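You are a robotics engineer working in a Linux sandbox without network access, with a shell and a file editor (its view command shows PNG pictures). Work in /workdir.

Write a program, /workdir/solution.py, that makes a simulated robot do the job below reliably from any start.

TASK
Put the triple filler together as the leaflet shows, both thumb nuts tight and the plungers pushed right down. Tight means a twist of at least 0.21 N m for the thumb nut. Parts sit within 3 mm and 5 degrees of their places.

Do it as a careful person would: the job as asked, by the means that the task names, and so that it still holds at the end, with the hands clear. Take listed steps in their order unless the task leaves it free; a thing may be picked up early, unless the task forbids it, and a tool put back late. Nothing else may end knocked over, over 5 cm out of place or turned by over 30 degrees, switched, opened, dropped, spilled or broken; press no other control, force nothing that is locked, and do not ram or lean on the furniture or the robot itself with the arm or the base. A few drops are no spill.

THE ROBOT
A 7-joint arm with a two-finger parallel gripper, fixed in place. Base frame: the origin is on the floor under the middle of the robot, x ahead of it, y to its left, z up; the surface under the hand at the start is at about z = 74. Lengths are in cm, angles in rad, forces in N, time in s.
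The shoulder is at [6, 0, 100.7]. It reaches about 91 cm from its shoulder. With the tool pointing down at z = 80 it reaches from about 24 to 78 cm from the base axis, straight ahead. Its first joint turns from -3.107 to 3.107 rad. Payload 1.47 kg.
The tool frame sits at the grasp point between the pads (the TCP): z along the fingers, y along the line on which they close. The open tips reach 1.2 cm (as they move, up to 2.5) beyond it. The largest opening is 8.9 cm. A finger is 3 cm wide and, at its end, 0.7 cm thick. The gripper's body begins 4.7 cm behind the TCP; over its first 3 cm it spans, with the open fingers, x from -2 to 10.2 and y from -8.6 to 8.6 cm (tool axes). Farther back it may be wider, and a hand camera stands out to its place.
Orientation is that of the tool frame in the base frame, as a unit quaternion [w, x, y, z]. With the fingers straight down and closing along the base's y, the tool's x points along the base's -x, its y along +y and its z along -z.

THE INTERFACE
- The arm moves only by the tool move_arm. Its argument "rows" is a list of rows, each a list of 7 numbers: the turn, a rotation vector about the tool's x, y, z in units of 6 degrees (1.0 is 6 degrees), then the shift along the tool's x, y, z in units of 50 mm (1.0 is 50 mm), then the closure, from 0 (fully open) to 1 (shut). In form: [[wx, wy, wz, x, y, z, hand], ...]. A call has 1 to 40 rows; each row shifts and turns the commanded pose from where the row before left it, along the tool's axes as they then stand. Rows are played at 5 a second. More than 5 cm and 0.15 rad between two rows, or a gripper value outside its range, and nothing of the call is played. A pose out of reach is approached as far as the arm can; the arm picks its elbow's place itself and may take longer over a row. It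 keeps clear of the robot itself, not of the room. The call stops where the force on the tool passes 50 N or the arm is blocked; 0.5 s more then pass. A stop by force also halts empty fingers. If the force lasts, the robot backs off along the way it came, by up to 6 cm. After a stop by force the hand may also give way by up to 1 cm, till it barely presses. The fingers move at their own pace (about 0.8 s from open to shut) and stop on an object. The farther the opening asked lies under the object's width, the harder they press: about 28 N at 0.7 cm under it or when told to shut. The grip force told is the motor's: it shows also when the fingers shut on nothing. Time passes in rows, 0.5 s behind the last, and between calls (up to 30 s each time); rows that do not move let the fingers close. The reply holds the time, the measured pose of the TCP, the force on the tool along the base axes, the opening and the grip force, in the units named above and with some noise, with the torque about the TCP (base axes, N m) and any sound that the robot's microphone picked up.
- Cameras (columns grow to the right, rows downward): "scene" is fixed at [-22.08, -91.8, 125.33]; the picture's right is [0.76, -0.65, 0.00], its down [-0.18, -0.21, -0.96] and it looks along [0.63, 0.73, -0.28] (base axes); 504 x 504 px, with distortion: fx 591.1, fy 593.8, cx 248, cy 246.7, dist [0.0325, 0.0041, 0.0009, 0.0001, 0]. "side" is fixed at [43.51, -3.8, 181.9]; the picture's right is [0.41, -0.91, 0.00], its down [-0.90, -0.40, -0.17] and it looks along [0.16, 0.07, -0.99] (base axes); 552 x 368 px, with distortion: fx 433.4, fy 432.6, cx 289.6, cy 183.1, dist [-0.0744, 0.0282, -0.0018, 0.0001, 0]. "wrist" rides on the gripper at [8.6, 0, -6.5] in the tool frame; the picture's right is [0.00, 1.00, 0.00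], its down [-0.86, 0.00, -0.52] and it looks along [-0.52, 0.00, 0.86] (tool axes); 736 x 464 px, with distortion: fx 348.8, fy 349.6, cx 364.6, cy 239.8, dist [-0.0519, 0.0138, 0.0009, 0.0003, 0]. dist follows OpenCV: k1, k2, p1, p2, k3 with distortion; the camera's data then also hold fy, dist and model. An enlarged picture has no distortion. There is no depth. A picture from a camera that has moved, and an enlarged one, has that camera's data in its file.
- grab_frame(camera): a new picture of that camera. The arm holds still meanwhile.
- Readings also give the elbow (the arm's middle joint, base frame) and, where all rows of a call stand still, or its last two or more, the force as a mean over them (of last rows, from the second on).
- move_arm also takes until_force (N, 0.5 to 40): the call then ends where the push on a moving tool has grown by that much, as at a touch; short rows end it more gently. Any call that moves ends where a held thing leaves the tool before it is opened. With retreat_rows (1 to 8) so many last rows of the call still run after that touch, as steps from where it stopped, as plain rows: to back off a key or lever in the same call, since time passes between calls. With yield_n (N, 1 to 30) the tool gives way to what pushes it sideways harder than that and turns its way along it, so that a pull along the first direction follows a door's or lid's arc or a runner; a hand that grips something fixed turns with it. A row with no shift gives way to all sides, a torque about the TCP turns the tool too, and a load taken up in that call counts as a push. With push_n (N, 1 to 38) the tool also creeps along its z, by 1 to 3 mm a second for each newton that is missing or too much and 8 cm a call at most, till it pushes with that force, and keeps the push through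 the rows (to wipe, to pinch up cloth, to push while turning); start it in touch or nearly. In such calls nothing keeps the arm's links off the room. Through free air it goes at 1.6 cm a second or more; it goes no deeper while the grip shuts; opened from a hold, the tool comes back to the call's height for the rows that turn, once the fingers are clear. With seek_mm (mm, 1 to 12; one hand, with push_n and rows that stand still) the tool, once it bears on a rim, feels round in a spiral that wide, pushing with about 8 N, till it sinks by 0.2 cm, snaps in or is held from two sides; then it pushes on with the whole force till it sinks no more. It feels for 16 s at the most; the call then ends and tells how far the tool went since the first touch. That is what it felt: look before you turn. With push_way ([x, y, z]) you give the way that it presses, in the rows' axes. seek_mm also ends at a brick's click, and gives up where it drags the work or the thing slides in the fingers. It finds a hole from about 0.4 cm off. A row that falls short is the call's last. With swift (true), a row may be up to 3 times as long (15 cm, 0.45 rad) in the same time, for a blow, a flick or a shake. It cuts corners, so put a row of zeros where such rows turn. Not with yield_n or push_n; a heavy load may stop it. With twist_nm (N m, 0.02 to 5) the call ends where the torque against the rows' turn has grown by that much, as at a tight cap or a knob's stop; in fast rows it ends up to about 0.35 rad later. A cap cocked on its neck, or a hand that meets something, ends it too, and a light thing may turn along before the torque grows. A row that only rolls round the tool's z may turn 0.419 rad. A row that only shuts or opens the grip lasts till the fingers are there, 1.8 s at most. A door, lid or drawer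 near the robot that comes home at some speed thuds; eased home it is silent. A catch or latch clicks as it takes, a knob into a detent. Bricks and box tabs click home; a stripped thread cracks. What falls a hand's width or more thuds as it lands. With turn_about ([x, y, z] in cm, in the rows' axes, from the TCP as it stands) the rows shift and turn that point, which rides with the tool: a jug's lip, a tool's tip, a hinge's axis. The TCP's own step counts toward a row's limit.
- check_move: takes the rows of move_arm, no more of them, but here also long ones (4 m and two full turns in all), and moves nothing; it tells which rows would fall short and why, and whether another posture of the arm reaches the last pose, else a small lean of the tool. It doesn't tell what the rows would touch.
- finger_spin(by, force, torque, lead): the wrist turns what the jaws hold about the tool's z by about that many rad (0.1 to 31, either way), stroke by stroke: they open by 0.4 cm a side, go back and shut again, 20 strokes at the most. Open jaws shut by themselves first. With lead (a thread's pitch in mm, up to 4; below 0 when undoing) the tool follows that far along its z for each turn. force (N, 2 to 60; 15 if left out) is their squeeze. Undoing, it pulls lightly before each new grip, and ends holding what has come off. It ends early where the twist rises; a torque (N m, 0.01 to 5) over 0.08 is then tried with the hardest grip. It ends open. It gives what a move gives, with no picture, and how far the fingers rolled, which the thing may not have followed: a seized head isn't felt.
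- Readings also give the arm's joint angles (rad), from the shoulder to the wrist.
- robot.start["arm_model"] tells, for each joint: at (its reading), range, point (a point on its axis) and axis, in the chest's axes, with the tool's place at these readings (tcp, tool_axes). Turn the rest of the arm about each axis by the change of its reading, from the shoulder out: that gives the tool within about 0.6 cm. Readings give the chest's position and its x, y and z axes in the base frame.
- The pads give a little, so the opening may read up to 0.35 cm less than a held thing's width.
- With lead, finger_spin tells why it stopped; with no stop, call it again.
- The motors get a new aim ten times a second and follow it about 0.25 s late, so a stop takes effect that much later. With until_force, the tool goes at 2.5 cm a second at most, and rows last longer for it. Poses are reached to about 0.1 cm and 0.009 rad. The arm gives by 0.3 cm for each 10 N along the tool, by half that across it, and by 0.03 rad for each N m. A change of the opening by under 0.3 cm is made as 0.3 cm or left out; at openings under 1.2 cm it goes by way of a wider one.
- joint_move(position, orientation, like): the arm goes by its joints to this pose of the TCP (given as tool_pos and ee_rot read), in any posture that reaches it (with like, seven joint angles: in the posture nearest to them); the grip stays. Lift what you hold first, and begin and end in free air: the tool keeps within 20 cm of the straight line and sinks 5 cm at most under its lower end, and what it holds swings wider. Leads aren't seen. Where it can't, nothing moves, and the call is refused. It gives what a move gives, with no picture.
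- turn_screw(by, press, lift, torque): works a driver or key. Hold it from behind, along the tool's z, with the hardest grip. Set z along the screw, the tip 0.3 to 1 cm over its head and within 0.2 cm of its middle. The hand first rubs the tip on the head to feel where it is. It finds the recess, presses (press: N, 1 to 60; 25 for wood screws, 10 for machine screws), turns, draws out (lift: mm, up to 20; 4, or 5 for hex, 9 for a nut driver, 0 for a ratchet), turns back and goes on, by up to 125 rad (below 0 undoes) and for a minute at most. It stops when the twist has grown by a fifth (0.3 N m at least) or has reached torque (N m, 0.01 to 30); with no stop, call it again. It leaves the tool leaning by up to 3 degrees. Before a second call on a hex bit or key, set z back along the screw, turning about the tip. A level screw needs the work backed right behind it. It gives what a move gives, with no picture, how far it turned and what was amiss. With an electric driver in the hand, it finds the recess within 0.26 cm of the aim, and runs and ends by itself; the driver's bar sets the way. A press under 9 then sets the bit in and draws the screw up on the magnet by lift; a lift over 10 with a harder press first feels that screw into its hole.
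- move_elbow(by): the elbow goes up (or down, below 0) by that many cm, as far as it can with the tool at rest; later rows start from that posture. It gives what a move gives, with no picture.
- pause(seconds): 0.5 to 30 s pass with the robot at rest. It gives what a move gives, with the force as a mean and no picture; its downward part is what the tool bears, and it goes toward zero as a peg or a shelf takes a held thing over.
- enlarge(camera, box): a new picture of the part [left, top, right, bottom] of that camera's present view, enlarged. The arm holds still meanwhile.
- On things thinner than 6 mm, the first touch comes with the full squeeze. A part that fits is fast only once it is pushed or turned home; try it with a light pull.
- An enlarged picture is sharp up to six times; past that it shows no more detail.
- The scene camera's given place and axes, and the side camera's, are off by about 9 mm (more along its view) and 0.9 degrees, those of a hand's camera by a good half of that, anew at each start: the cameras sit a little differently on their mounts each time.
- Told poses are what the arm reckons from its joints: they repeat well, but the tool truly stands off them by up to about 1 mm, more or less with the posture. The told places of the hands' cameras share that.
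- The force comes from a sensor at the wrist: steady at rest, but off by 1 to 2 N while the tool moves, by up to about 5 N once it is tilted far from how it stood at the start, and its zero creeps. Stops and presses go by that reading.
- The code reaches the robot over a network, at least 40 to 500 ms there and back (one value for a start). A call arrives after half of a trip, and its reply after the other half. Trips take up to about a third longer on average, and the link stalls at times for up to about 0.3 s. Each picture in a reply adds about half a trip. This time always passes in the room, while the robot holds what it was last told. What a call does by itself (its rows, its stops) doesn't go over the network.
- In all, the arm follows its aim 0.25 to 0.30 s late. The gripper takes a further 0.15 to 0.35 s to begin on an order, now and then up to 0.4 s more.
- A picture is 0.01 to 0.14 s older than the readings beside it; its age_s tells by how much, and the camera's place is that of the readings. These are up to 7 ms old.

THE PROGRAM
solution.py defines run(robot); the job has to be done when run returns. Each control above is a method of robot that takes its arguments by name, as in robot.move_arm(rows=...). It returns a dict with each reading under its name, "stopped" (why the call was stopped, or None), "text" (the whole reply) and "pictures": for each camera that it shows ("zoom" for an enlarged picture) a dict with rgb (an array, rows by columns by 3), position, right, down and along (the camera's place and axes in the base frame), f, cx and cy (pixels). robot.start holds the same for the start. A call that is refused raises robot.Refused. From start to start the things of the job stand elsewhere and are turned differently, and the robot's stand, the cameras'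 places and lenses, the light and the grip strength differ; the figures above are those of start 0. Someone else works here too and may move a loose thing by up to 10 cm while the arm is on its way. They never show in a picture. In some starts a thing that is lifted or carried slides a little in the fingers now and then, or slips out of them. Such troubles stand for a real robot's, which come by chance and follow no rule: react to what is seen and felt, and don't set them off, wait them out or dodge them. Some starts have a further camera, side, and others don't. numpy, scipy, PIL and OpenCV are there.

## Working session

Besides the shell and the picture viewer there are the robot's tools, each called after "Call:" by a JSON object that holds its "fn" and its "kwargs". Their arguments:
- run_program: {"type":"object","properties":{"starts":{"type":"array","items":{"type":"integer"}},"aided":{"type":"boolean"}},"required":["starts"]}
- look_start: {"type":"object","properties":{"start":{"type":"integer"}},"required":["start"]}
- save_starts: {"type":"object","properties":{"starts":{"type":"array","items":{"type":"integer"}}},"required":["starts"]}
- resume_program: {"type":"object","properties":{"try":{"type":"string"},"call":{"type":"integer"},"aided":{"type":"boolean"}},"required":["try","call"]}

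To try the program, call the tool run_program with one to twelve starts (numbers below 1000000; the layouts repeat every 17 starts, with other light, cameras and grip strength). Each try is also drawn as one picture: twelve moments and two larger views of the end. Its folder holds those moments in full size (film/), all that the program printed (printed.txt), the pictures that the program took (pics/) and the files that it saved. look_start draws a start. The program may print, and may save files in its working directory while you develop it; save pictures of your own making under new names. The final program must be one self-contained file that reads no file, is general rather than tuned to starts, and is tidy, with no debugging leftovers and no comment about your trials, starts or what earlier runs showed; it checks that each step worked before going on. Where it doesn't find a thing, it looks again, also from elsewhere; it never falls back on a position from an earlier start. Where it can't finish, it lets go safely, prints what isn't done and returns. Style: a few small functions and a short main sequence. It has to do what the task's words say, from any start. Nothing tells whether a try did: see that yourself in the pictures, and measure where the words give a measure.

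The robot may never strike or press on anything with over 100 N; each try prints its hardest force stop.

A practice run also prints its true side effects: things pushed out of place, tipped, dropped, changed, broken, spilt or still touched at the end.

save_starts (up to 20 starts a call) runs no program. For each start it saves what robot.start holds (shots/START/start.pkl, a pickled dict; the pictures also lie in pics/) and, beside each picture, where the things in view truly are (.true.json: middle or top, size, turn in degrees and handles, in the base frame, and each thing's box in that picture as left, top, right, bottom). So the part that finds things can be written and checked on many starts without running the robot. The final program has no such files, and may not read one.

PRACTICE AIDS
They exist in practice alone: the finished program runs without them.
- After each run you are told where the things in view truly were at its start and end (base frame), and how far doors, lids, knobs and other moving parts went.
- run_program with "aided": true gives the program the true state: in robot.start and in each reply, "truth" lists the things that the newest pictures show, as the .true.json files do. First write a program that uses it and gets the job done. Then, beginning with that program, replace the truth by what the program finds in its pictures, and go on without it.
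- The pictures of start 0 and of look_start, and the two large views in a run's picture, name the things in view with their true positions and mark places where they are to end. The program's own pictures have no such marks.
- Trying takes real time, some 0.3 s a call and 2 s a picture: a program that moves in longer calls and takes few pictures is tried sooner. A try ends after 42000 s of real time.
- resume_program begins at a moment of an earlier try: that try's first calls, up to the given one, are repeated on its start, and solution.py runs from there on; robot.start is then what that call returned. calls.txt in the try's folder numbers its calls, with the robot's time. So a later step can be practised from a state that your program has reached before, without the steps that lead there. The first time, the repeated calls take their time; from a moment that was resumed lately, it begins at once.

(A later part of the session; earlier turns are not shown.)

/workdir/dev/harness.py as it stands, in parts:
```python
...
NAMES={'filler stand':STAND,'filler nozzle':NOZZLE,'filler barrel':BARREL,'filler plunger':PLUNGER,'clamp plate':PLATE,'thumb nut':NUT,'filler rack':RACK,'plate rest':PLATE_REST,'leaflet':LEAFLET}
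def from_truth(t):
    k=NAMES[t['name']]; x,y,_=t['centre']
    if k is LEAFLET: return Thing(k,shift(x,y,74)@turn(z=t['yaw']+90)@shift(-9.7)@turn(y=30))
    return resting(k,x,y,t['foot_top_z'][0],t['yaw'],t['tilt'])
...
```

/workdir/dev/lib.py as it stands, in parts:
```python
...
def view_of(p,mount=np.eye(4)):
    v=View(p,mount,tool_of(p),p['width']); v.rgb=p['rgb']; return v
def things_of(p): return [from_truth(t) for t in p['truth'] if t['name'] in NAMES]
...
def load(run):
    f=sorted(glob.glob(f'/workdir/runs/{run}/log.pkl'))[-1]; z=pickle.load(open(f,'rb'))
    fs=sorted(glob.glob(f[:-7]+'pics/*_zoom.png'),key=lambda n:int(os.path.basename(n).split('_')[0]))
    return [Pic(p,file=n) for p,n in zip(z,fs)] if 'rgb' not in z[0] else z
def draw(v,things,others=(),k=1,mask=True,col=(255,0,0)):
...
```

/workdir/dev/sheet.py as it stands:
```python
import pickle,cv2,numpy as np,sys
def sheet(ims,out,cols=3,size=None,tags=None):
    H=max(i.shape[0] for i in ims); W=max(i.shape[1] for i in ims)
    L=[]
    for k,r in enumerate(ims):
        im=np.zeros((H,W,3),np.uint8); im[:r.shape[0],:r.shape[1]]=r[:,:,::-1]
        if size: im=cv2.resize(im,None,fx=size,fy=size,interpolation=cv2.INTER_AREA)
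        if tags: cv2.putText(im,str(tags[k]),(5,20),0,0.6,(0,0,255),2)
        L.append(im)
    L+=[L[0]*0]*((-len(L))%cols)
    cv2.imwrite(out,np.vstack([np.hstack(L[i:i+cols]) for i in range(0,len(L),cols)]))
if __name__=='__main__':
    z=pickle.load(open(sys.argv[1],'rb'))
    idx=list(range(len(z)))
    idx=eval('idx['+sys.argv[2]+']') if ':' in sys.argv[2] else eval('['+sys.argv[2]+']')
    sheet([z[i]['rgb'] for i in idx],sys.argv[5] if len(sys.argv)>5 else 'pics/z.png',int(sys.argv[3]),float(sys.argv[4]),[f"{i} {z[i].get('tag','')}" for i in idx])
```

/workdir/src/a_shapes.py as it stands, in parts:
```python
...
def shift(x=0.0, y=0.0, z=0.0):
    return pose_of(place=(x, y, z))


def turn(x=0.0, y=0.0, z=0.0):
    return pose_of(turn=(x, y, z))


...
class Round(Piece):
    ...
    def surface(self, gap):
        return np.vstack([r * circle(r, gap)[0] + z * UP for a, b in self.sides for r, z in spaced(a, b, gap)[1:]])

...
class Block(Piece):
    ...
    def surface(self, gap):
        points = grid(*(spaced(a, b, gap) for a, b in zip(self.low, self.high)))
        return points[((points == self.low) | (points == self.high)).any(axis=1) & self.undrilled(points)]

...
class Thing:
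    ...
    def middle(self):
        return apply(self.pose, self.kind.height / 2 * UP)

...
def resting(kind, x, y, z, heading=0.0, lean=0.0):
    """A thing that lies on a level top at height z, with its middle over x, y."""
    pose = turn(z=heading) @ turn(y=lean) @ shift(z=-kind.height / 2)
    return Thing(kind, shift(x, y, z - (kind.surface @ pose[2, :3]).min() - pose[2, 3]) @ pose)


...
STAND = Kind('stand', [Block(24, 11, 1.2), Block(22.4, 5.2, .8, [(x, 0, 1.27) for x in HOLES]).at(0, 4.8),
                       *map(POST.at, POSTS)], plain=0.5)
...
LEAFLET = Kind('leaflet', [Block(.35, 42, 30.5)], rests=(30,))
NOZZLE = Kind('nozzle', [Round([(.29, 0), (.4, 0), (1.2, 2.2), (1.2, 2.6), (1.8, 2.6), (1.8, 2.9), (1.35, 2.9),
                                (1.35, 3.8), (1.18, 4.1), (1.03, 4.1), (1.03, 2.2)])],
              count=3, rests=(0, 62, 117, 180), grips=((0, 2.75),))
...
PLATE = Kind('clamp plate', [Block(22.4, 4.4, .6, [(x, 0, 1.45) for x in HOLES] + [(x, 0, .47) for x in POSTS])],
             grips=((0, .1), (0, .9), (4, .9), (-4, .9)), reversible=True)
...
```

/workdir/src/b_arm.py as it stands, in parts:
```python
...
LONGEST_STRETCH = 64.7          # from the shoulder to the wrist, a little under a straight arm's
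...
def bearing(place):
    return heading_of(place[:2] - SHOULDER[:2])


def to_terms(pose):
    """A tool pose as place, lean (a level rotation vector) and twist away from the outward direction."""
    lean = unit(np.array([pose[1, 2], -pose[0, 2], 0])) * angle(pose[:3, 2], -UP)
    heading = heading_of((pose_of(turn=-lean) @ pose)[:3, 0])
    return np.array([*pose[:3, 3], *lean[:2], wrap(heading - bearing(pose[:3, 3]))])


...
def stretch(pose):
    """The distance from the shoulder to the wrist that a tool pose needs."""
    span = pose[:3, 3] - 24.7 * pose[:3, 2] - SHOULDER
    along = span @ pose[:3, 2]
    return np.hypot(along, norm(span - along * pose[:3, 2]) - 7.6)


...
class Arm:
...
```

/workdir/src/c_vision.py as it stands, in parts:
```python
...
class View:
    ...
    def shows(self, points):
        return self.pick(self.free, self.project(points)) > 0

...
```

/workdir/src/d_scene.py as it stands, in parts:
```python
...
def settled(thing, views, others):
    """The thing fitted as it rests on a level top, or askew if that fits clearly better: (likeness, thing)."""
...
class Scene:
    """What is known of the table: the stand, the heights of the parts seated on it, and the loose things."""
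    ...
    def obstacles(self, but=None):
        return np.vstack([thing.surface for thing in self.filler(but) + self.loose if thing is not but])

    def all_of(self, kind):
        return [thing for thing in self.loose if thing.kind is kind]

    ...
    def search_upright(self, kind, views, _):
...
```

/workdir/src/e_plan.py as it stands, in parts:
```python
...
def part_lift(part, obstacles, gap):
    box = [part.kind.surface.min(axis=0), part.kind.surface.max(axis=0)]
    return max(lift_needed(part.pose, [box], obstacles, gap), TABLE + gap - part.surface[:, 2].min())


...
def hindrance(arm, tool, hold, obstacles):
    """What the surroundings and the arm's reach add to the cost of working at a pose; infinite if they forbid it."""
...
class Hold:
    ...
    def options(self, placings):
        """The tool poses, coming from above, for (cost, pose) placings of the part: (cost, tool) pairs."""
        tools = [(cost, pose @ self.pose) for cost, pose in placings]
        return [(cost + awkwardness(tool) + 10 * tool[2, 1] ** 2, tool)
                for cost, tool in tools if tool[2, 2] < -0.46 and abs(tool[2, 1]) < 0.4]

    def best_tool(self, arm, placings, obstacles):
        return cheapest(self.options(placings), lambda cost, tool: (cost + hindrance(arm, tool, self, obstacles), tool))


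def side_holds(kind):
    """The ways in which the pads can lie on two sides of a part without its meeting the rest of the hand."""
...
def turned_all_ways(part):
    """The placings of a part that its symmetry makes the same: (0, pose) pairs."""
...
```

```bash
cd /workdir && export OMP_NUM_THREADS=1 OPENBLAS_NUM_THREADS=1 && grep '^#' runs/017_start11/log.txt | grep -v 'check_seat\|find_st' | head -4 | cut -c1-500; cat dev/t13.py | head -30; cat >> dev/lib.py <<'E'
def layout(s):
    th={}
    for f in glob.glob(f'/workdir/shots/{s}/**/*.true.json',recursive=True):
        j=json.load(open(f)); j=j['things'] if isinstance(j,dict) and 'things' in j else j
        for t in j:
            if t['name'] in NAMES: th[t['name'],tuple(t['centre'])]=from_truth(t)
    th=list(th.values()); sc=Scene([t for t in th if t.kind is STAND][0]); sc.loose=[t for t in th if t.kind is not STAND]
    return sc,Arm(types.SimpleNamespace(start=pickle.load(open(f'/workdir/shots/{s}/start.pkl','rb'))))
E
cat > dev/t24.py <<'E'
from lib import *
sc,arm=layout(11)
part=max(sc.all_of(NOZZLE),key=lambda t:t.middle[0]); part.pose=resting(NOZZLE,91.6,29.8,74,0,180).pose
plate=sc.all_of(PLATE)[0]; outward=turn(z=bearing(part.middle))
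on_top = shift(*part.middle[:2], part.surface[:, 2].max()) @ outward
for x in (5,9.85):
    rake=Thing(PLATE,on_top@shift(-x)); print(x,part_lift(rake,sc.obstacles(but=part),.5))
    for h in side_holds(PLATE):
        for c,t in h.options(turned_all_ways(rake)):
            if stretch(t)<LONGEST_STRETCH and h.opening>5.5 and h.cost>=2: print(to_terms(t),'%.1f'%h.cost,hindrance(arm,t,h,sc.obstacles(but=plate)),h.best_tool(arm,turned_all_ways(plate),sc.obstacles(but=plate))[0])
E
python3 dev/t24.py | head -40
```

```text
# take_stock   ->  rack 66,27,0.0 l0 q1.00; flet 92,5,0.1 l29 q0.78; late 74,-28,1.6 l0 q0.98; nger 54,30,0.0 l0 q1.13; nger 57,24,0.0 l0 q1.07; nger 70,21,0.6 l0 q1.03; rrel 41,-25,0.0 l0 q1.28; rrel 55,-17,0.2 l0 q1.11; rrel 59,-25,0.2 l0 q1.10;  nut 76,-4,0.2 l0 q1.01;  nut 78,1,0.2 l0 q0.99; rest 74,-28,0.0 l0 q1.00; zzle 91,30,4.1 l180 q0.90 LACKS 
# >>> draw_nearer  nozzle[91.45, 29.73, 76.05] l180.0 h-0.3
# take_stock   ->  flet 92,5,0.1 l29 q0.78; rrel 41,-25,0.0 l0 q1.30; rrel 55,-17,0.2 l0 q1.27; rrel 59,-25,0.2 l0 q1.24;  nut 78,1,0.2 l0 q1.19;  nut 76,-4,0.2 l0 q1.17; nger 54,30,0.0 l0 q1.14; nger 57,24,0.0 l0 q1.08; rack 66,27,0.0 l0 q1.04; late 74,-28,1.6 l0 q1.02; nger 70,21,0.6 l0 q1.00; rest 74,-28,0.0 l0 q0.91; zzle 91,30,4.1 l180 q0.81 LACKS 
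# >>> draw_nearer  nozzle[91.47, 29.71, 76.05] l180.0 h-0.0
# planner on layouts and on the fallen parts
from lib import *
arm=Arm(types.SimpleNamespace(start=pickle.load(open('/workdir/shots/0/start.pkl','rb'))))
def desc(p,goals,ob):
    if not p: return 'NONE'
    h,t=p; c,u=h.best_tool(arm,goals,ob); L=lambda T:'%d/%d'%(norm(to_terms(T)[3:5])*np.sign(T[2,0]+1e-6),to_terms(T)[5])
    return 'c%.1f %s>%s'%(h.cost,L(t),L(u))
def chain(sc,part,seat):
    out=[]
    for k in range(4):
        ob=sc.obstacles(part); goals=turned_all_ways(sc.part_at(seat,seat.let_go)); H=list(side_holds(part.kind))
        p=plan_transfer(arm,part,H,goals,ob)
        if p: out.append(desc(p,goals,ob)); break
        goals=free_placings(part,ob); p=plan_transfer(arm,part,H,goals,ob); out.append('stage '+desc(p,goals,ob))
        if not p: break
        new=Thing(part.kind,p[0].best_tool(arm,goals,ob)[1]@inv(p[0].pose)); d=new.surface[:,2].min()-74; part.pose=shift(z=-d)@new.pose
        out.append('(%d,%d l%d d%.1f)'%(*part.middle[:2],round(part.lean),d))
    return ' '.join(out)
if __name__=='__main__':
  for s in eval(sys.argv[1]):
    if s>16: T=[Thing(NAMES[n],P) for n,P,q in pickle.load(open(f'bench{s}.pkl','rb')) if q>.5]
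    else: T=list({(t.kind,tuple(t.middle)):t for p in load(f'00[69]_start{s}')[:3] for t in things_of(p)}.values())
    sc=Scene([t for t in T if t.kind is STAND][0]); sc.loose=[t for t in T if t.kind is not STAND and (s<17 or t.foot<2.9 or t.lean>5 and t.middle[2]<78)]; out=[]
    for seat in SEATS:
        t0=time.time()
        for part in sorted(sc.all_of(seat.kind),key=lambda t:norm(t.middle-sc.stand.middle))[:1]:
            l=part.lean; r=chain(sc,part,seat); sc.loose.remove(part)
            if not r.startswith('c0.0 0/') or time.time()-t0>3: out.append('%s%d %.0fs %s'%(seat.kind.name[-3:],l,time.time()-t0,r))
        sc.seated[seat]=seat.home
    print(s,' | '.join(out),flush=True)
5 0.0
[  86.53   28.03   80.77   13.15  -37.78 -180.  ] 2.4 inf 2.6680808266355722
[  85.3    27.61   79.67   13.15  -37.78 -180.  ] 2.4 inf 2.670980860384515
[ 85.3   27.61  79.67  13.15 -37.78   0.  ] 2.4 0.012500000000000011 2.2647685044234764
[ 86.53  28.03  80.77  13.15 -37.78   0.  ] 2.4 0.651867344226116 2.2312675477047597
[ 85.21  27.57  79.37  16.44 -47.22   0.  ] 2.4 0.4142857142857143 3.2917445121869218
[ 86.24  27.93  80.68  16.44 -47.22   0.  ] 2.4 0.012500000000000011 3.1333505478408554
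[ 85.98  27.84  80.53  19.73 -56.66   0.  ] 2.4 inf 4.532468007050642
[  82.     26.46   79.67   19.73  -56.66 -180.  ] 2.0 inf inf
[  81.8    26.39   79.8    19.73  -56.66 -180.  ] 2.5 inf inf
[  82.2    26.53   80.53   19.73  -56.66 -180.  ] 3.4 inf inf
[  82.13   26.5    79.86   16.44  -47.22 -180.  ] 2.0 inf inf
[  81.95   26.44   80.02   16.44  -47.22 -180.  ] 2.5 inf inf
[  82.46   26.62   80.68   16.44  -47.22 -180.  ] 3.4 inf inf
[  81.43   26.26   79.37   16.44  -47.22 -180.  ] 3.4 inf inf
[  82.28   26.56   80.03   13.15  -37.78 -180.  ] 2.0 inf 2.592617332477573
[  82.13   26.5    80.22   13.15  -37.78 -180.  ] 2.5 inf 2.5822416733993956
[  82.75   26.72   80.77   13.15  -37.78 -180.  ] 3.4 inf 2.54885421562503
[  81.52   26.29   79.67   13.15  -37.78 -180.  ] 3.4 inf 2.625811090945496
[  82.47   26.62   80.16    9.86  -28.33 -180.  ] 2.0 inf 1.9851088469941753
[  82.35   26.58   80.38    9.86  -28.33 -180.  ] 2.5 inf 1.9911877335897725
[  83.04   26.82   80.81    9.86  -28.33 -180.  ] 3.4 inf 2.0480341231075445
[  81.65   26.34   79.96    9.86  -28.33 -180.  ] 3.4 inf 1.9445572550920665
[ 82.47  26.62  80.16   9.86 -28.33   0.  ] 3.0 0.012500000000000011 1.6491678383128738
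[ 82.35  26.58  80.38   9.86 -28.33   0.  ] 3.5 0.012500000000000011 1.6581745732441857
[ 81.65  26.34  79.96   9.86 -28.33   0.  ] 4.3 0.012500000000000011 1.6287803474216358
[ 83.04  26.82  80.81   9.86 -28.33   0.  ] 4.3 0.012500000000000011 1.69777473625771
[ 82.28  26.56  80.03  13.15 -37.78   0.  ] 3.0 0.4142857142857143 2.2611717122464308
[ 82.13  26.5   80.22  13.15 -37.78   0.  ] 3.5 0.4142857142857143 2.254559403441575
[ 81.52  26.29  79.67  13.15 -37.78   0.  ] 4.3 1.3666666666666667 2.3133730178994742
[ 82.75  26.72  80.77  13.15 -37.78   0.  ] 4.3 0.012500000000000011 2.2059200461309003
[ 82.13  26.5   79.86  16.44 -47.22   0.  ] 3.0 inf 3.4041568083313942
[ 81.95  26.44  80.02  16.44 -47.22   0.  ] 3.5 inf 3.4022695781205314
[ 81.43  26.26  79.37  16.44 -47.22   0.  ] 4.3 inf 3.517148809711811
[ 82.46  26.62  80.68  16.44 -47.22   0.  ] 4.3 3.866666666666667 3.2973638419364573
[ 82.    26.46  79.67  19.73 -56.66   0.  ] 3.0 inf inf
[ 81.8   26.39  79.8   19.73 -56.66   0.  ] 3.5 inf inf
[ 82.2   26.53  80.53  19.73 -56.66   0.  ] 4.3 inf 4.856652229903797
9.85 0.0
[  81.94   26.44   80.77   13.15  -37.78 -180.  ] 2.4 inf 2.6680808266355722
```

```bash
cd /workdir && export OMP_NUM_THREADS=1 OPENBLAS_NUM_THREADS=1 && cat > dev/t25.py <<'E'
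from lib import *
for run in sys.argv[1:]:
    z=load(run); V=[view_of(p,p['mount']) for p in z[6:18]]
    true=[t for p in z for t in things_of(p) if t.kind is LEAFLET][:1] or layout(int(run.split('start')[1])%17)[0].all_of(LEAFLET)
    t0=time.time(); c=Scene(None).search_upright(LEAFLET,V,None)
    print(run,'%.0fs'%(time.time()-t0),[(t.middle,round(t.heading,1),round(settled(t,V,[])[0],2)) for t in true],'shown %.2f'%np.any([v.shows(c[0][1].surface) for v in V],axis=0).mean(),' '.join('%.2f%s%.0f'%(q,t.middle[:2].round(1),t.heading) for q,t in c[:3]))
    if len(sys.argv)==2: sheet([draw(v,[c[0][1]]) for v in V if v.shows(c[0][1].surface).any()],'pics/z.png',3,.6)
E
python3 dev/t25.py 012_start0 012_start1 013_start4 013_start5 013_start6 014_start2 014_start8 014_start9 014_start10 014_start12 | sed 's/np.float64//g;s/array//'; python3 dev/t25.py 017_start11| sed 's/np.float64//g;s/array//'
```

```text
012_start0 2s [(([92.13,  1.04, 87.21]), (-1.0), (0.9))] shown 0.37 1.12[92.6  1.1]-1 0.52[ 92.3 -10. ]-1 0.33[ 77.4 -35.7]1
012_start1 2s [(([89.03,  9.07, 87.21]), (-2.0), (0.72))] shown 0.44 1.03[89.5  9.1]-2 0.93[89.8 19.8]-2 0.32[ 82.3 -13. ]-2
013_start4 2s [(([90.73,  3.29, 87.21]), (3.0), (0.8))] shown 0.38 0.93[90.8  3.3]3 0.45[91.6 -7.7]2 0.36[ 78.1 -34.5]-1
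013_start5 2s [(([91.73, -1.94, 87.21]), (1.0), (0.78))] shown 0.34 0.73[91.8 -0.8]1 0.70[91.7 -1.9]1 0.56[91.6  8.8]2
013_start6 2s [(([92.03, -1.91, 87.21]), (3.0), (0.69))] shown 0.39 0.69[92.1 -2. ]2 0.40[77.9 -8.8]2 0.38[77.9 -7. ]2
014_start2 2s [(([92.53,  2.86, 87.21]), (1.0), (0.79))] shown 0.33 1.17[93.  3.]1 0.40[ 76.3 -18.6]-7 0.39[ 77.  -13.2]-7
014_start8 1s [(([ 92.33, -10.6 ,  87.21]), (0.0), (0.91))] shown 0.36 0.99[ 92.3 -10.6]-0 0.84[92.8 -0. ]-0 0.68[ 92.3 -21.5]-1
014_start9 1s [(([ 91.43, -14.57,  87.21]), (2.0), (0.81))] shown 0.38 0.92[ 91.4 -14.6]2 0.82[ 92.3 -25.7]2 0.32[ 93.3 -14.5]-5
014_start10 1s [(([91.83, -4.4 , 87.21]), (0.0), (0.84))] shown 0.34 0.92[92.3 -4.4]-1 0.49[92.2  6.4]1 0.43[ 82.6 -33.2]-1
014_start12 1s [(([91.93, -4.06, 87.21]), (-1.0), (0.82))] shown 0.34 0.84[92.3 -4. ]-1 0.39[77.3 -9.1]-0 0.37[ 77.2 -17.9]-0
017_start11 2s [(([92.33,  5.24, 87.21]), (-1.0), (0.96))] shown 0.38 0.78[92.3  5. ]-2 0.61[92.3 -5.5]-1 0.27[77.2 -2.9]1
```

View /workdir/pics/z.png

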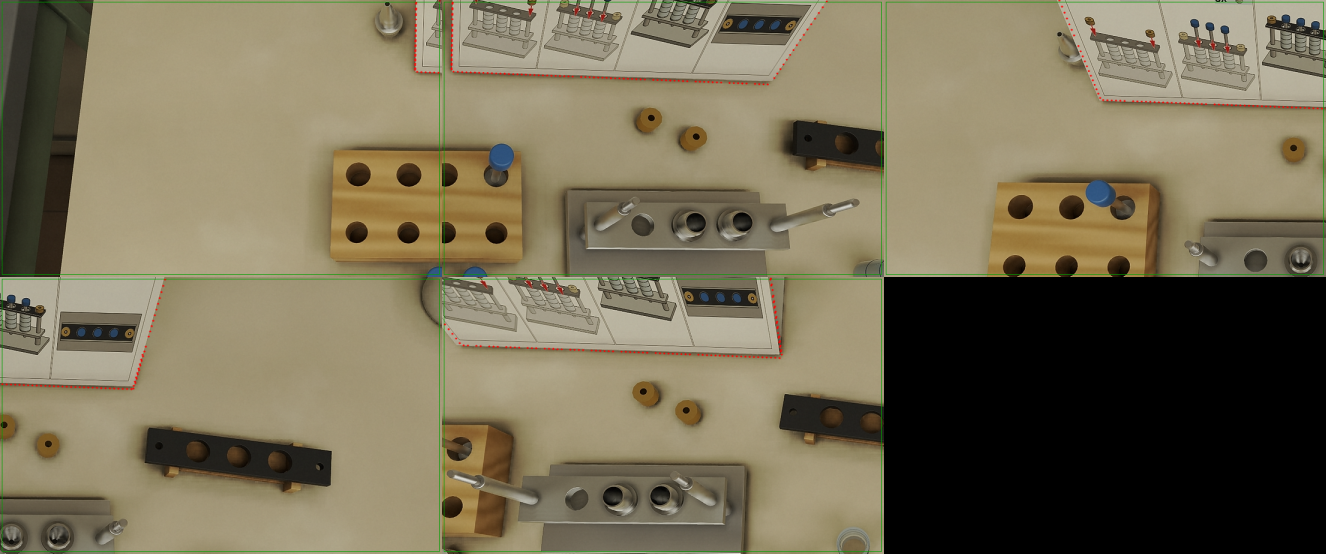

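```bash
cd /workdir && ls src dev runs && cat src/f_steps.py
```

```text
dev:
aided1.py
aided2.py
aided3.py
base0.py
bench17.pkl
bench20.pkl
bench22.pkl
bench25.pkl
bench28.pkl
bench32.pkl
build.sh
ed.py
harness.py
lib.py
m6.npy
mkbench.py
mount0.npy
mount1.npy
mount10.npy
mount12.npy
mount13.npy
mount14.npy
mount16.npy
mount17.npy
mount2.npy
mount20.npy
mount22.npy
mount25.npy
mount28.npy
mount3.npy
mount32.npy
mount4.npy
mount5.npy
mount6.npy
mount7.npy
mount8.npy
mount9.npy
ortho.py
plantest.py
s.sh
sheet.py
show.sh
siftcal.py
t1.py
t10.py
t11.py
t12.py
t13.py
t2.py
t20.py
t21.py
t22.py
t23.py
t24.py
t25.py
t3.py
t4.py
t5.py
t6.py
t7.py
t8.py
t9.py
v.py

runs:
002_start6
003_start6
004_start15
005_start15
006_start0
006_start1
006_start2
006_start3
006_start4
006_start5
006_start6
006_start7
006_start8
007_start1
008_start1
009_start10
009_start12
009_start13
009_start14
009_start16
009_start2
009_start6
009_start9
010_start17
010_start20
010_start22
010_start25
010_start28
010_start32
011_start0
012_start0
012_start1
013_start2
013_start3
013_start4
013_start5
013_start6
013_start7
014_start10
014_start11
014_start12
014_start2
014_start8
014_start9
015_start11
016_start11
017_start11

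src:
a_shapes.py
b_arm.py
c_vision.py
d_scene.py
e_plan.py
f_steps.py
# ---------------------------------------------------------------- the work place

TOUCH = 6.0                     # N, a force that ends a careful move
LOOKOUTS = [(52, 26, 120, 38), (56, 0, 120, 38), (52, -26, 120, 38)]    # the camera's place and the hand's lean
LOOKOUT_CHANGES = [(0, 0, 0, 0), (-4, 8, 0, -18), (14, 8, -4, -18), (-10, -8, -4, -10), (16, -8, -8, -4)]


class Cell:
    """The arm with its camera, what it holds (in the tool's frame), and the scene before it."""

    def __init__(self, robot):
        self.arm = Arm(robot)
        self.camera = Camera(self.arm)
        self.scene = self.held = self.hold = None
        self.vain_looks = 0

    @property
    def part(self):
        """The held part in the base frame."""
        return self.held.moved(self.arm.pose)

    def overview(self, take_views):
        """Views from three places high over the table, which change as long as looks lead to nothing."""
        views = []
        lookouts = np.add(LOOKOUTS, LOOKOUT_CHANGES[self.vain_looks % len(LOOKOUT_CHANGES)])
        for *eye, lean in lookouts if self.arm.pose[1, 3] > 0 else lookouts[::-1]:
            self.arm.jump(drawn_in(hand_at(eye, 0, lean) @ shift(*-self.camera.on_tool[:3, 3])))
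            views += take_views()
        return views

    def calibrate_camera(self):
        """Finds the stand and, by looking at it from all round, how the camera sits on the hand."""
        views = self.overview(self.camera.wide)
        for _, stand in scan(STAND, views, table_spots(STAND), STAND.tolerance)[:1]:
            stand, _ = fit(stand, views, reaches=(1, .7, .5, .3))
            for twist in (-100, 0, 100):
                self.arm.jump(drawn_in(hand_at(stand.middle + 16 * UP, bearing(stand.middle) + twist)))
                views += self.camera.close_up(stand, 2)
            stand.pose, correction = calibrate(stand, views)
            for view in views:
                view.pose = view.pose @ correction
            if min(fit(stand, [view], freedom=FIXED, reaches=(.08,))[1] for view in (views[1], *views[3:])) > 0.35:
                self.camera.mount, self.scene = correction, Scene(stand)
                return
        raise Setback('the stand was not found')

    def survey(self):
        """Looks over the whole table and brings the scene up to date."""
        self.rise()
        try:
            if self.scene is None:
                self.calibrate_camera()
            views = self.overview(self.camera.quarters)
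        finally:
            self.vain_looks += 1
        self.note_stand(*self.scene.find_stand(views))
        self.scene.check_open_seats(views)
        self.scene.take_stock(views)

    def note_stand(self, likeness, stand):
        if likeness < LIKELY:
            raise Setback('the stand is not where it was')
        self.scene.stand = stand

    def check_stand(self):
        """Fits the stand anew. If it seems to have been moved, a look at all of it from above decides."""
        def look():
            return self.scene.find_stand(self.camera.wide(), [self.part] if self.held else [])

        middle = self.scene.stand.middle
        likeness, stand = look()
        if likeness < LIKELY or norm(stand.middle - middle) > 1:
            self.rise()
            self.arm.go(drawn_in(hand_at(middle + 20 * UP, bearing(middle))), within=3)
            likeness, stand = look()
        self.note_stand(likeness, stand)

    def check_held(self):
        views = self.camera.close_up(self.part, 1.5)
        likeness, part = as_held(self.part, self.arm.pose, views)
        if likeness < LIKELY or self.arm.width < 0.8:
            raise Setback(f'the {part.kind.name} is no longer held properly')
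        self.held = part.moved(inv(self.arm.pose))

    def look_again(self, part):
        """The part as a close look shows it."""
        views, others = self.camera.close_up(part, 1.5), [thing for thing in self.scene.things if thing is not part]
        nearby = best_offset(part, views, grid(spaced(-1, 1, 0.15), spaced(-1, 1, 0.15), [0]), 0.2, others)[1]
        likeness, seen = best_first(settled(guess, views, others) for guess in (part, nearby))[0]
        if likeness < LIKELY or norm(seen.surface - part.surface, axis=1).max() > 1.2:
            self.scene.loose.remove(part)
            raise Setback(f'the {part.kind.name} is not where it was')
        return seen

    def rise(self):
        """Takes the hand straight up, clear of everything."""
        by = TABLE + CRUISE + 6 - self.arm.aim[2, 3]
        if by > 0:
            self.arm.go(*(drawn_in(shift(z=z) @ self.arm.aim) for z in spaced(0, by, 1.5)[1:]), within=3)

    def travel(self, goal):
        """Goes to a tool pose; it feels its way down, and all the way when it carries a part."""
        arm = self.arm
        is_near = arm.off(goal) < 1 and norm(turn_of(goal @ inv(arm.pose))) < 4
        way = [] if is_near else route(arm.aim, goal, arm.width, self.scene.obstacles(), self.held)
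        if way and not self.held:
            arm.go(*way, within=1)
        arm.go(*(way if self.held else []), goal, within=0.12, until_force=TOUCH)


# ---------------------------------------------------------------- handling parts

def pick(cell, part, hold, tool):
    arm = cell.arm
    above = max(3.5, part.surface[:, 2].max() - TABLE - headroom(tool, hold.opening) + HOVER)
    arm.jaws(hold.opening)
    cell.travel(shift(z=above) @ tool)
    seen = cell.look_again(part)
    tool = seen.pose @ inv(part.pose) @ tool
    tool = shift(z=max(0, 0.12 - headroom(tool, hold.width))) @ tool
    arm.go(shift(z=above) @ tool, within=0.12)
    if arm.lower(arm.pose[2, 3] - tool[2, 3], TOUCH) > 0.3:
        raise Setback(f'the fingers met something at the {part.kind.name}')
    arm.jaws(0)
    if arm.width < 0.8 or (hold.is_firm and abs(arm.width - hold.width) > 0.4):
        arm.jaws(hold.opening)
        raise Setback(f'the fingers missed the {part.kind.name}')
    seen = seen.moved(shift(*-apply(inv(arm.pose), seen.middle)[1] * arm.pose[:3, 1]))
    gripped, support = fit(seen, cell.camera.close_up(seen, 1.0), reaches=(.25, .15, .1, .08))
    cell.scene.loose.remove(part)
    cell.hold, cell.held = hold, (gripped if support > LIKELY * part.kind.plain else seen).moved(inv(arm.pose))
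    cell.vain_looks = 0


def release(cell):
    """Opens the fingers and lifts them off the part, which it returns."""
    part, cell.held = cell.part, None
    cell.arm.jaws(cell.hold.opening)
    cell.scene.loose.append(part)
    cell.arm.lift(4)
    return part


def goal_for(cell, placings):
    """Of the placings, the one to which the held part can best be brought."""
    _, tool = cell.hold.best_tool(cell.arm, placings, cell.scene.obstacles())
    if tool is None:
        raise Setback(f'there is no room to put the {cell.held.kind.name} down')
    return tool @ inv(cell.hold.pose)


def tool_for(cell, goal):
    """The tool pose that brings the held part to the goal with the least change from the planned one."""
    planned = goal @ cell.hold.pose
    part = cell.held.moved(planned).pose
    if cell.held.kind.reversible and part[:3, 2] @ goal[:3, 2] < 0:
        part = part @ shift(z=cell.held.kind.height) @ turn(y=180)
    spin = heading_of((inv(goal) @ part)[:3, 0])
    return goal @ turn(z=spin if cell.held.kind.is_round else 180 * round(spin / 180)) @ inv(part) @ planned


def set_down(cell, placings):
    tool = tool_for(cell, goal_for(cell, placings))
    cell.travel(shift(z=HOVER) @ tool)
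    cell.arm.lower(HOVER + 1, 3)
    part = release(cell)
    part.pose = shift(z=TABLE - part.surface[:, 2].min()) @ part.pose


def line_up(cell, seat):
    """Brings the held part over its seat, till a fresh look calls for no more than a small correction."""
    scene, height = cell.scene, seat.mouth - seat.let_go + HOVER
    for attempt in range(4):
        on_stand = inv(scene.stand.pose) @ goal_for(cell, turned_all_ways(scene.part_at(seat, seat.let_go)))
        # The plate hides the stand from the camera, so it stops short at the side for the look.
        aside = 8 * np.sign(apply(inv(scene.stand.pose), cell.arm.pose[:3, 3])[1]) * (seat.kind is PLATE)
        waiting = shift(0, aside, height) @ on_stand
        cell.travel(tool_for(cell, scene.stand.pose @ waiting))
        if attempt == 0:
            cell.check_stand()
        cell.check_held()
        if cell.arm.off(tool_for(cell, scene.stand.pose @ waiting)) < 0.6:
            return cell.arm.go(tool_for(cell, scene.stand.pose @ shift(z=height) @ on_stand), within=0.12, until_force=TOUCH)
    raise Setback(f'the {seat.kind.name} could not be lined up')


def insert(cell, seat):
    """Lowers the held part into its seat, feeling for the hole if it stops short, and lets go."""
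    deep_enough = max(seat.let_go + 0.45, seat.home + seat.slack)
    for force in (8, 12, 16):
        line_up(cell, seat)
        cell.arm.lower(cell.part.foot - seat.let_go + 0.15, 5)
        if cell.part.foot > deep_enough:
            cell.arm.press(force)
        if cell.part.foot > deep_enough:
            cell.arm.press(force, seek_mm=force / 4 + 0.5)
        if cell.part.foot < deep_enough:
            part = release(cell)
            cell.scene.check_seat(seat, cell.camera.close_up(part, 1.5))
            if seat not in cell.scene.seated:
                raise Setback(f'the {seat.kind.name} was not seen in its seat')
            return cell.scene.loose.remove(part)
        cell.arm.lift(seat.mouth + HOVER - cell.part.foot)
    raise Setback(f'the {seat.kind.name} would not go in')


def draw_nearer(cell, part):
    """Lays the far end of the clamp plate on a part that is out of reach and pulls it toward the robot."""
    plate, outward = cell.scene.all_of(PLATE)[0], turn(z=bearing(part.middle))
    on_top = shift(*part.middle[:2], part.surface[:, 2].max()) @ outward
    rakes = [Thing(PLATE, on_top @ shift(-x)) for x in (HOLES[-1], POSTS[-1])]
    for rake in [rake for rake in rakes if not part_lift(rake, cell.scene.obstacles(but=part), 0.5)][:1]:
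        plan = plan_transfer(cell.arm, plate, side_holds(PLATE), turned_all_ways(rake), cell.scene.obstacles(but=plate))
        if plan:
            pick(cell, plate, *plan)
            cell.travel(shift(z=HOVER) @ tool_for(cell, goal_for(cell, turned_all_ways(rake))))
            cell.arm.lower(headroom(cell.arm.pose, PLATE.width) - 0.6, 3)
            cell.arm.go(shift(*-8 * outward[:2, 0], -0.3) @ cell.arm.aim, until_force=2 * TOUCH)
            cell.arm.lift(4)
            set_down(cell, turned_all_ways(plate))
            cell.survey()


def choose_move(cell, seat):
    """A part for the seat, how to take it, and where to set it down if it can't go straight in."""
    scene, kind = cell.scene, seat.kind
    holds = list(side_holds(kind))
    for part in sorted(scene.all_of(kind), key=lambda part: norm(part.middle - scene.stand.middle)):
        obstacles = scene.obstacles(but=part)
        plan = plan_transfer(cell.arm, part, holds, turned_all_ways(scene.part_at(seat, seat.let_go)), obstacles)
        if plan:
            return part, *plan, None
        as_it_lies = [min(kind.rests, key=lambda lean: abs(lean - part.lean))]
        for ways, leans in ((holds, kind.rests), (rough_holds(part), as_it_lies)):
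            placings = free_placings(part, leans, obstacles)
            plan = plan_transfer(cell.arm, part, ways, placings, obstacles)
            if plan:
                return part, *plan, placings
    raise Setback(f'no {kind.name} was found that the hand can take')


def fill_seat(cell, seat):
    for _ in range(6):
        parts = cell.scene.all_of(seat.kind)
        if parts and cell.scene.all_of(PLATE) and all(norm((part.middle - SHOULDER)[:2]) > REACH for part in parts):
            draw_nearer(cell, parts[0])
        part, hold, tool, stopover = choose_move(cell, seat)
        pick(cell, part, hold, tool)
        if not stopover:
            return insert(cell, seat)
        set_down(cell, stopover)
    raise Setback(f'the {seat.kind.name} could not be turned upright')


def fill(cell, up_to):
    """Puts a part into each empty seat, in the leaflet's order."""
    for seat in SEATS[:SEATS.index(up_to) + 1]:
        if seat not in cell.scene.seated:
            fill_seat(cell, seat)


# ---------------------------------------------------------------- screwing and pushing

TIGHT, TIGHTEN = 0.21, 0.33     # N m: the twist that the task calls tight, and the one aimed at
PITCH = 1.25                    # mm


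def hover_over(cell, seat, tips, width, opening):
    """Brings the upright hand over a seated part; returns the pose below that has the fingertips at a height."""
    hold = Hold(hand_at((0, 0, tips + fingertip(width)), 0), width, opening)
    above = shift(z=cell.scene.seated[seat] + seat.kind.height + HOVER + 0.5 - tips)
    cell.arm.jaws(opening)
    for checked in (False, True):
        _, tool = hold.best_tool(cell.arm, turned_all_ways(cell.scene.part_at(seat, 0)), cell.scene.obstacles(but=seat))
        if tool is None:
            raise Setback(f'the hand can not get over the {seat.kind.name}')
        cell.travel(above @ tool)
        if not checked:
            cell.check_stand()
    return tool


def screw(cell, seat, by):
    """Turns a nut down by so many rad or till it is tight; returns how far it turned and whether it is tight."""
    arm, rolled, twist = cell.arm, 0.0, 0.0
    tool = hover_over(cell, seat, seat.home + 0.65, NUT.width, NUT.width + 1.2)
    if arm.lower(arm.pose[2, 3] - tool[2, 3], TOUCH) > 0.3:
        raise Setback('the fingers met something at the thumb nut')
    for _ in range(8):
        if rolled < by - 1 and twist < TIGHT + 0.045:
            arm.lift(tool[2, 3] - arm.aim[2, 3])
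            account = arm.spin(by=min(by - rolled, 15.5), force=15, torque=TIGHTEN, lead=PITCH)
            rolled += abs(float(re.search(r'fingers rolled: (\S+)', account)[1]))
            stalled = re.search(r'at about ([\d.]+) N m', account)
            twist = max(twist, float(stalled[1]) if stalled else TIGHTEN * ('rose to the torque asked for' in account))
    cell.scene.fastened.add(seat)
    cell.scene.seated[seat] = seat.home
    arm.lift(4)
    return rolled, twist > TIGHT


def tighten_nuts(cell):
    """Runs one nut nearly down first and then works on both in turn, so that the plate stays level."""
    first, second = NUT_SEATS
    fill(cell, up_to=second)
    if first not in cell.scene.fastened:
        screw(cell, first, 30)
    other_is_tight = False
    for seat in [second, first] * 3:
        rolled, tight = screw(cell, seat, 70)
        if tight and other_is_tight and rolled < 3:
            return
        other_is_tight = tight
    raise Setback('the thumb nuts are not tight')


def push_down(cell, seat):
    """Presses a plunger with the shut fingers till it bears on the nozzle."""
    tool = hover_over(cell, seat, seat.home + PLUNGER.height, 0, 0)
    for force in (12, 25, 38):
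        cell.arm.lower(cell.arm.pose[2, 3] - tool[2, 3] + 1.5, force)
        if abs(cell.arm.pose[2, 3] - tool[2, 3]) < 0.25:
            cell.scene.seated[seat] = seat.home
            return cell.arm.lift(2)
    raise Setback('a plunger is not right down')


def push_plungers(cell):
    fill(cell, up_to=PLUNGER_SEATS[-1])
    for seat in PLUNGER_SEATS:
        push_down(cell, seat)
    cell.survey()
    if any(cell.scene.seated.get(seat) != seat.home for seat in SEATS):
        raise Setback('not all parts are seen in their places')


# ---------------------------------------------------------------- the job

STEPS = {'finding the parts': Cell.survey,
         'hanging the nozzles in the stand': partial(fill, up_to=NOZZLE_SEATS[-1]),
         'setting the barrels on': partial(fill, up_to=BARREL_SEATS[-1]),
         'laying the clamp plate on': partial(fill, up_to=PLATE_SEAT),
         'screwing the thumb nuts tight': tighten_nuts,
         'pushing the plungers in': push_plungers}


def empty_hand(cell):
    """Sets down what the hand still holds; a part that is stuck is left where it is."""
    if not cell.held or cell.arm.width < 0.8:
        cell.held = None
    elif cell.arm.lift(6, until_force=12):
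        release(cell)
    else:
        set_down(cell, free_placings(cell.part, cell.held.kind.rests, cell.scene.obstacles()))


def persist(cell, step, tries=15):
    """Does a step; after a setback it frees the hand, looks over the whole table and tries again."""
    cell.vain_looks = 0
    for attempt in range(tries):
        try:
            if attempt and cell.scene:
                empty_hand(cell)
                cell.survey()
            step(cell)
            return True
        except Setback as setback:
            print(f'Setback: {setback}')
    return False


def give_up(cell):
    """Lets go of what the hand holds, on the table if it can, and withdraws."""
    with suppress(Setback):
        empty_hand(cell)
    with suppress(Setback):
        if cell.held:
            cell.arm.lower(cell.arm.pose[2, 3] - TABLE, 3)
            release(cell)
        cell.rise()


def run(robot):
    cell = Cell(robot)
    for index, step in enumerate(STEPS.values()):
        if not persist(cell, step):
            give_up(cell)
            print('Not done:', ', '.join(list(STEPS)[index:]))
            return
    print('The filler is assembled.')
```

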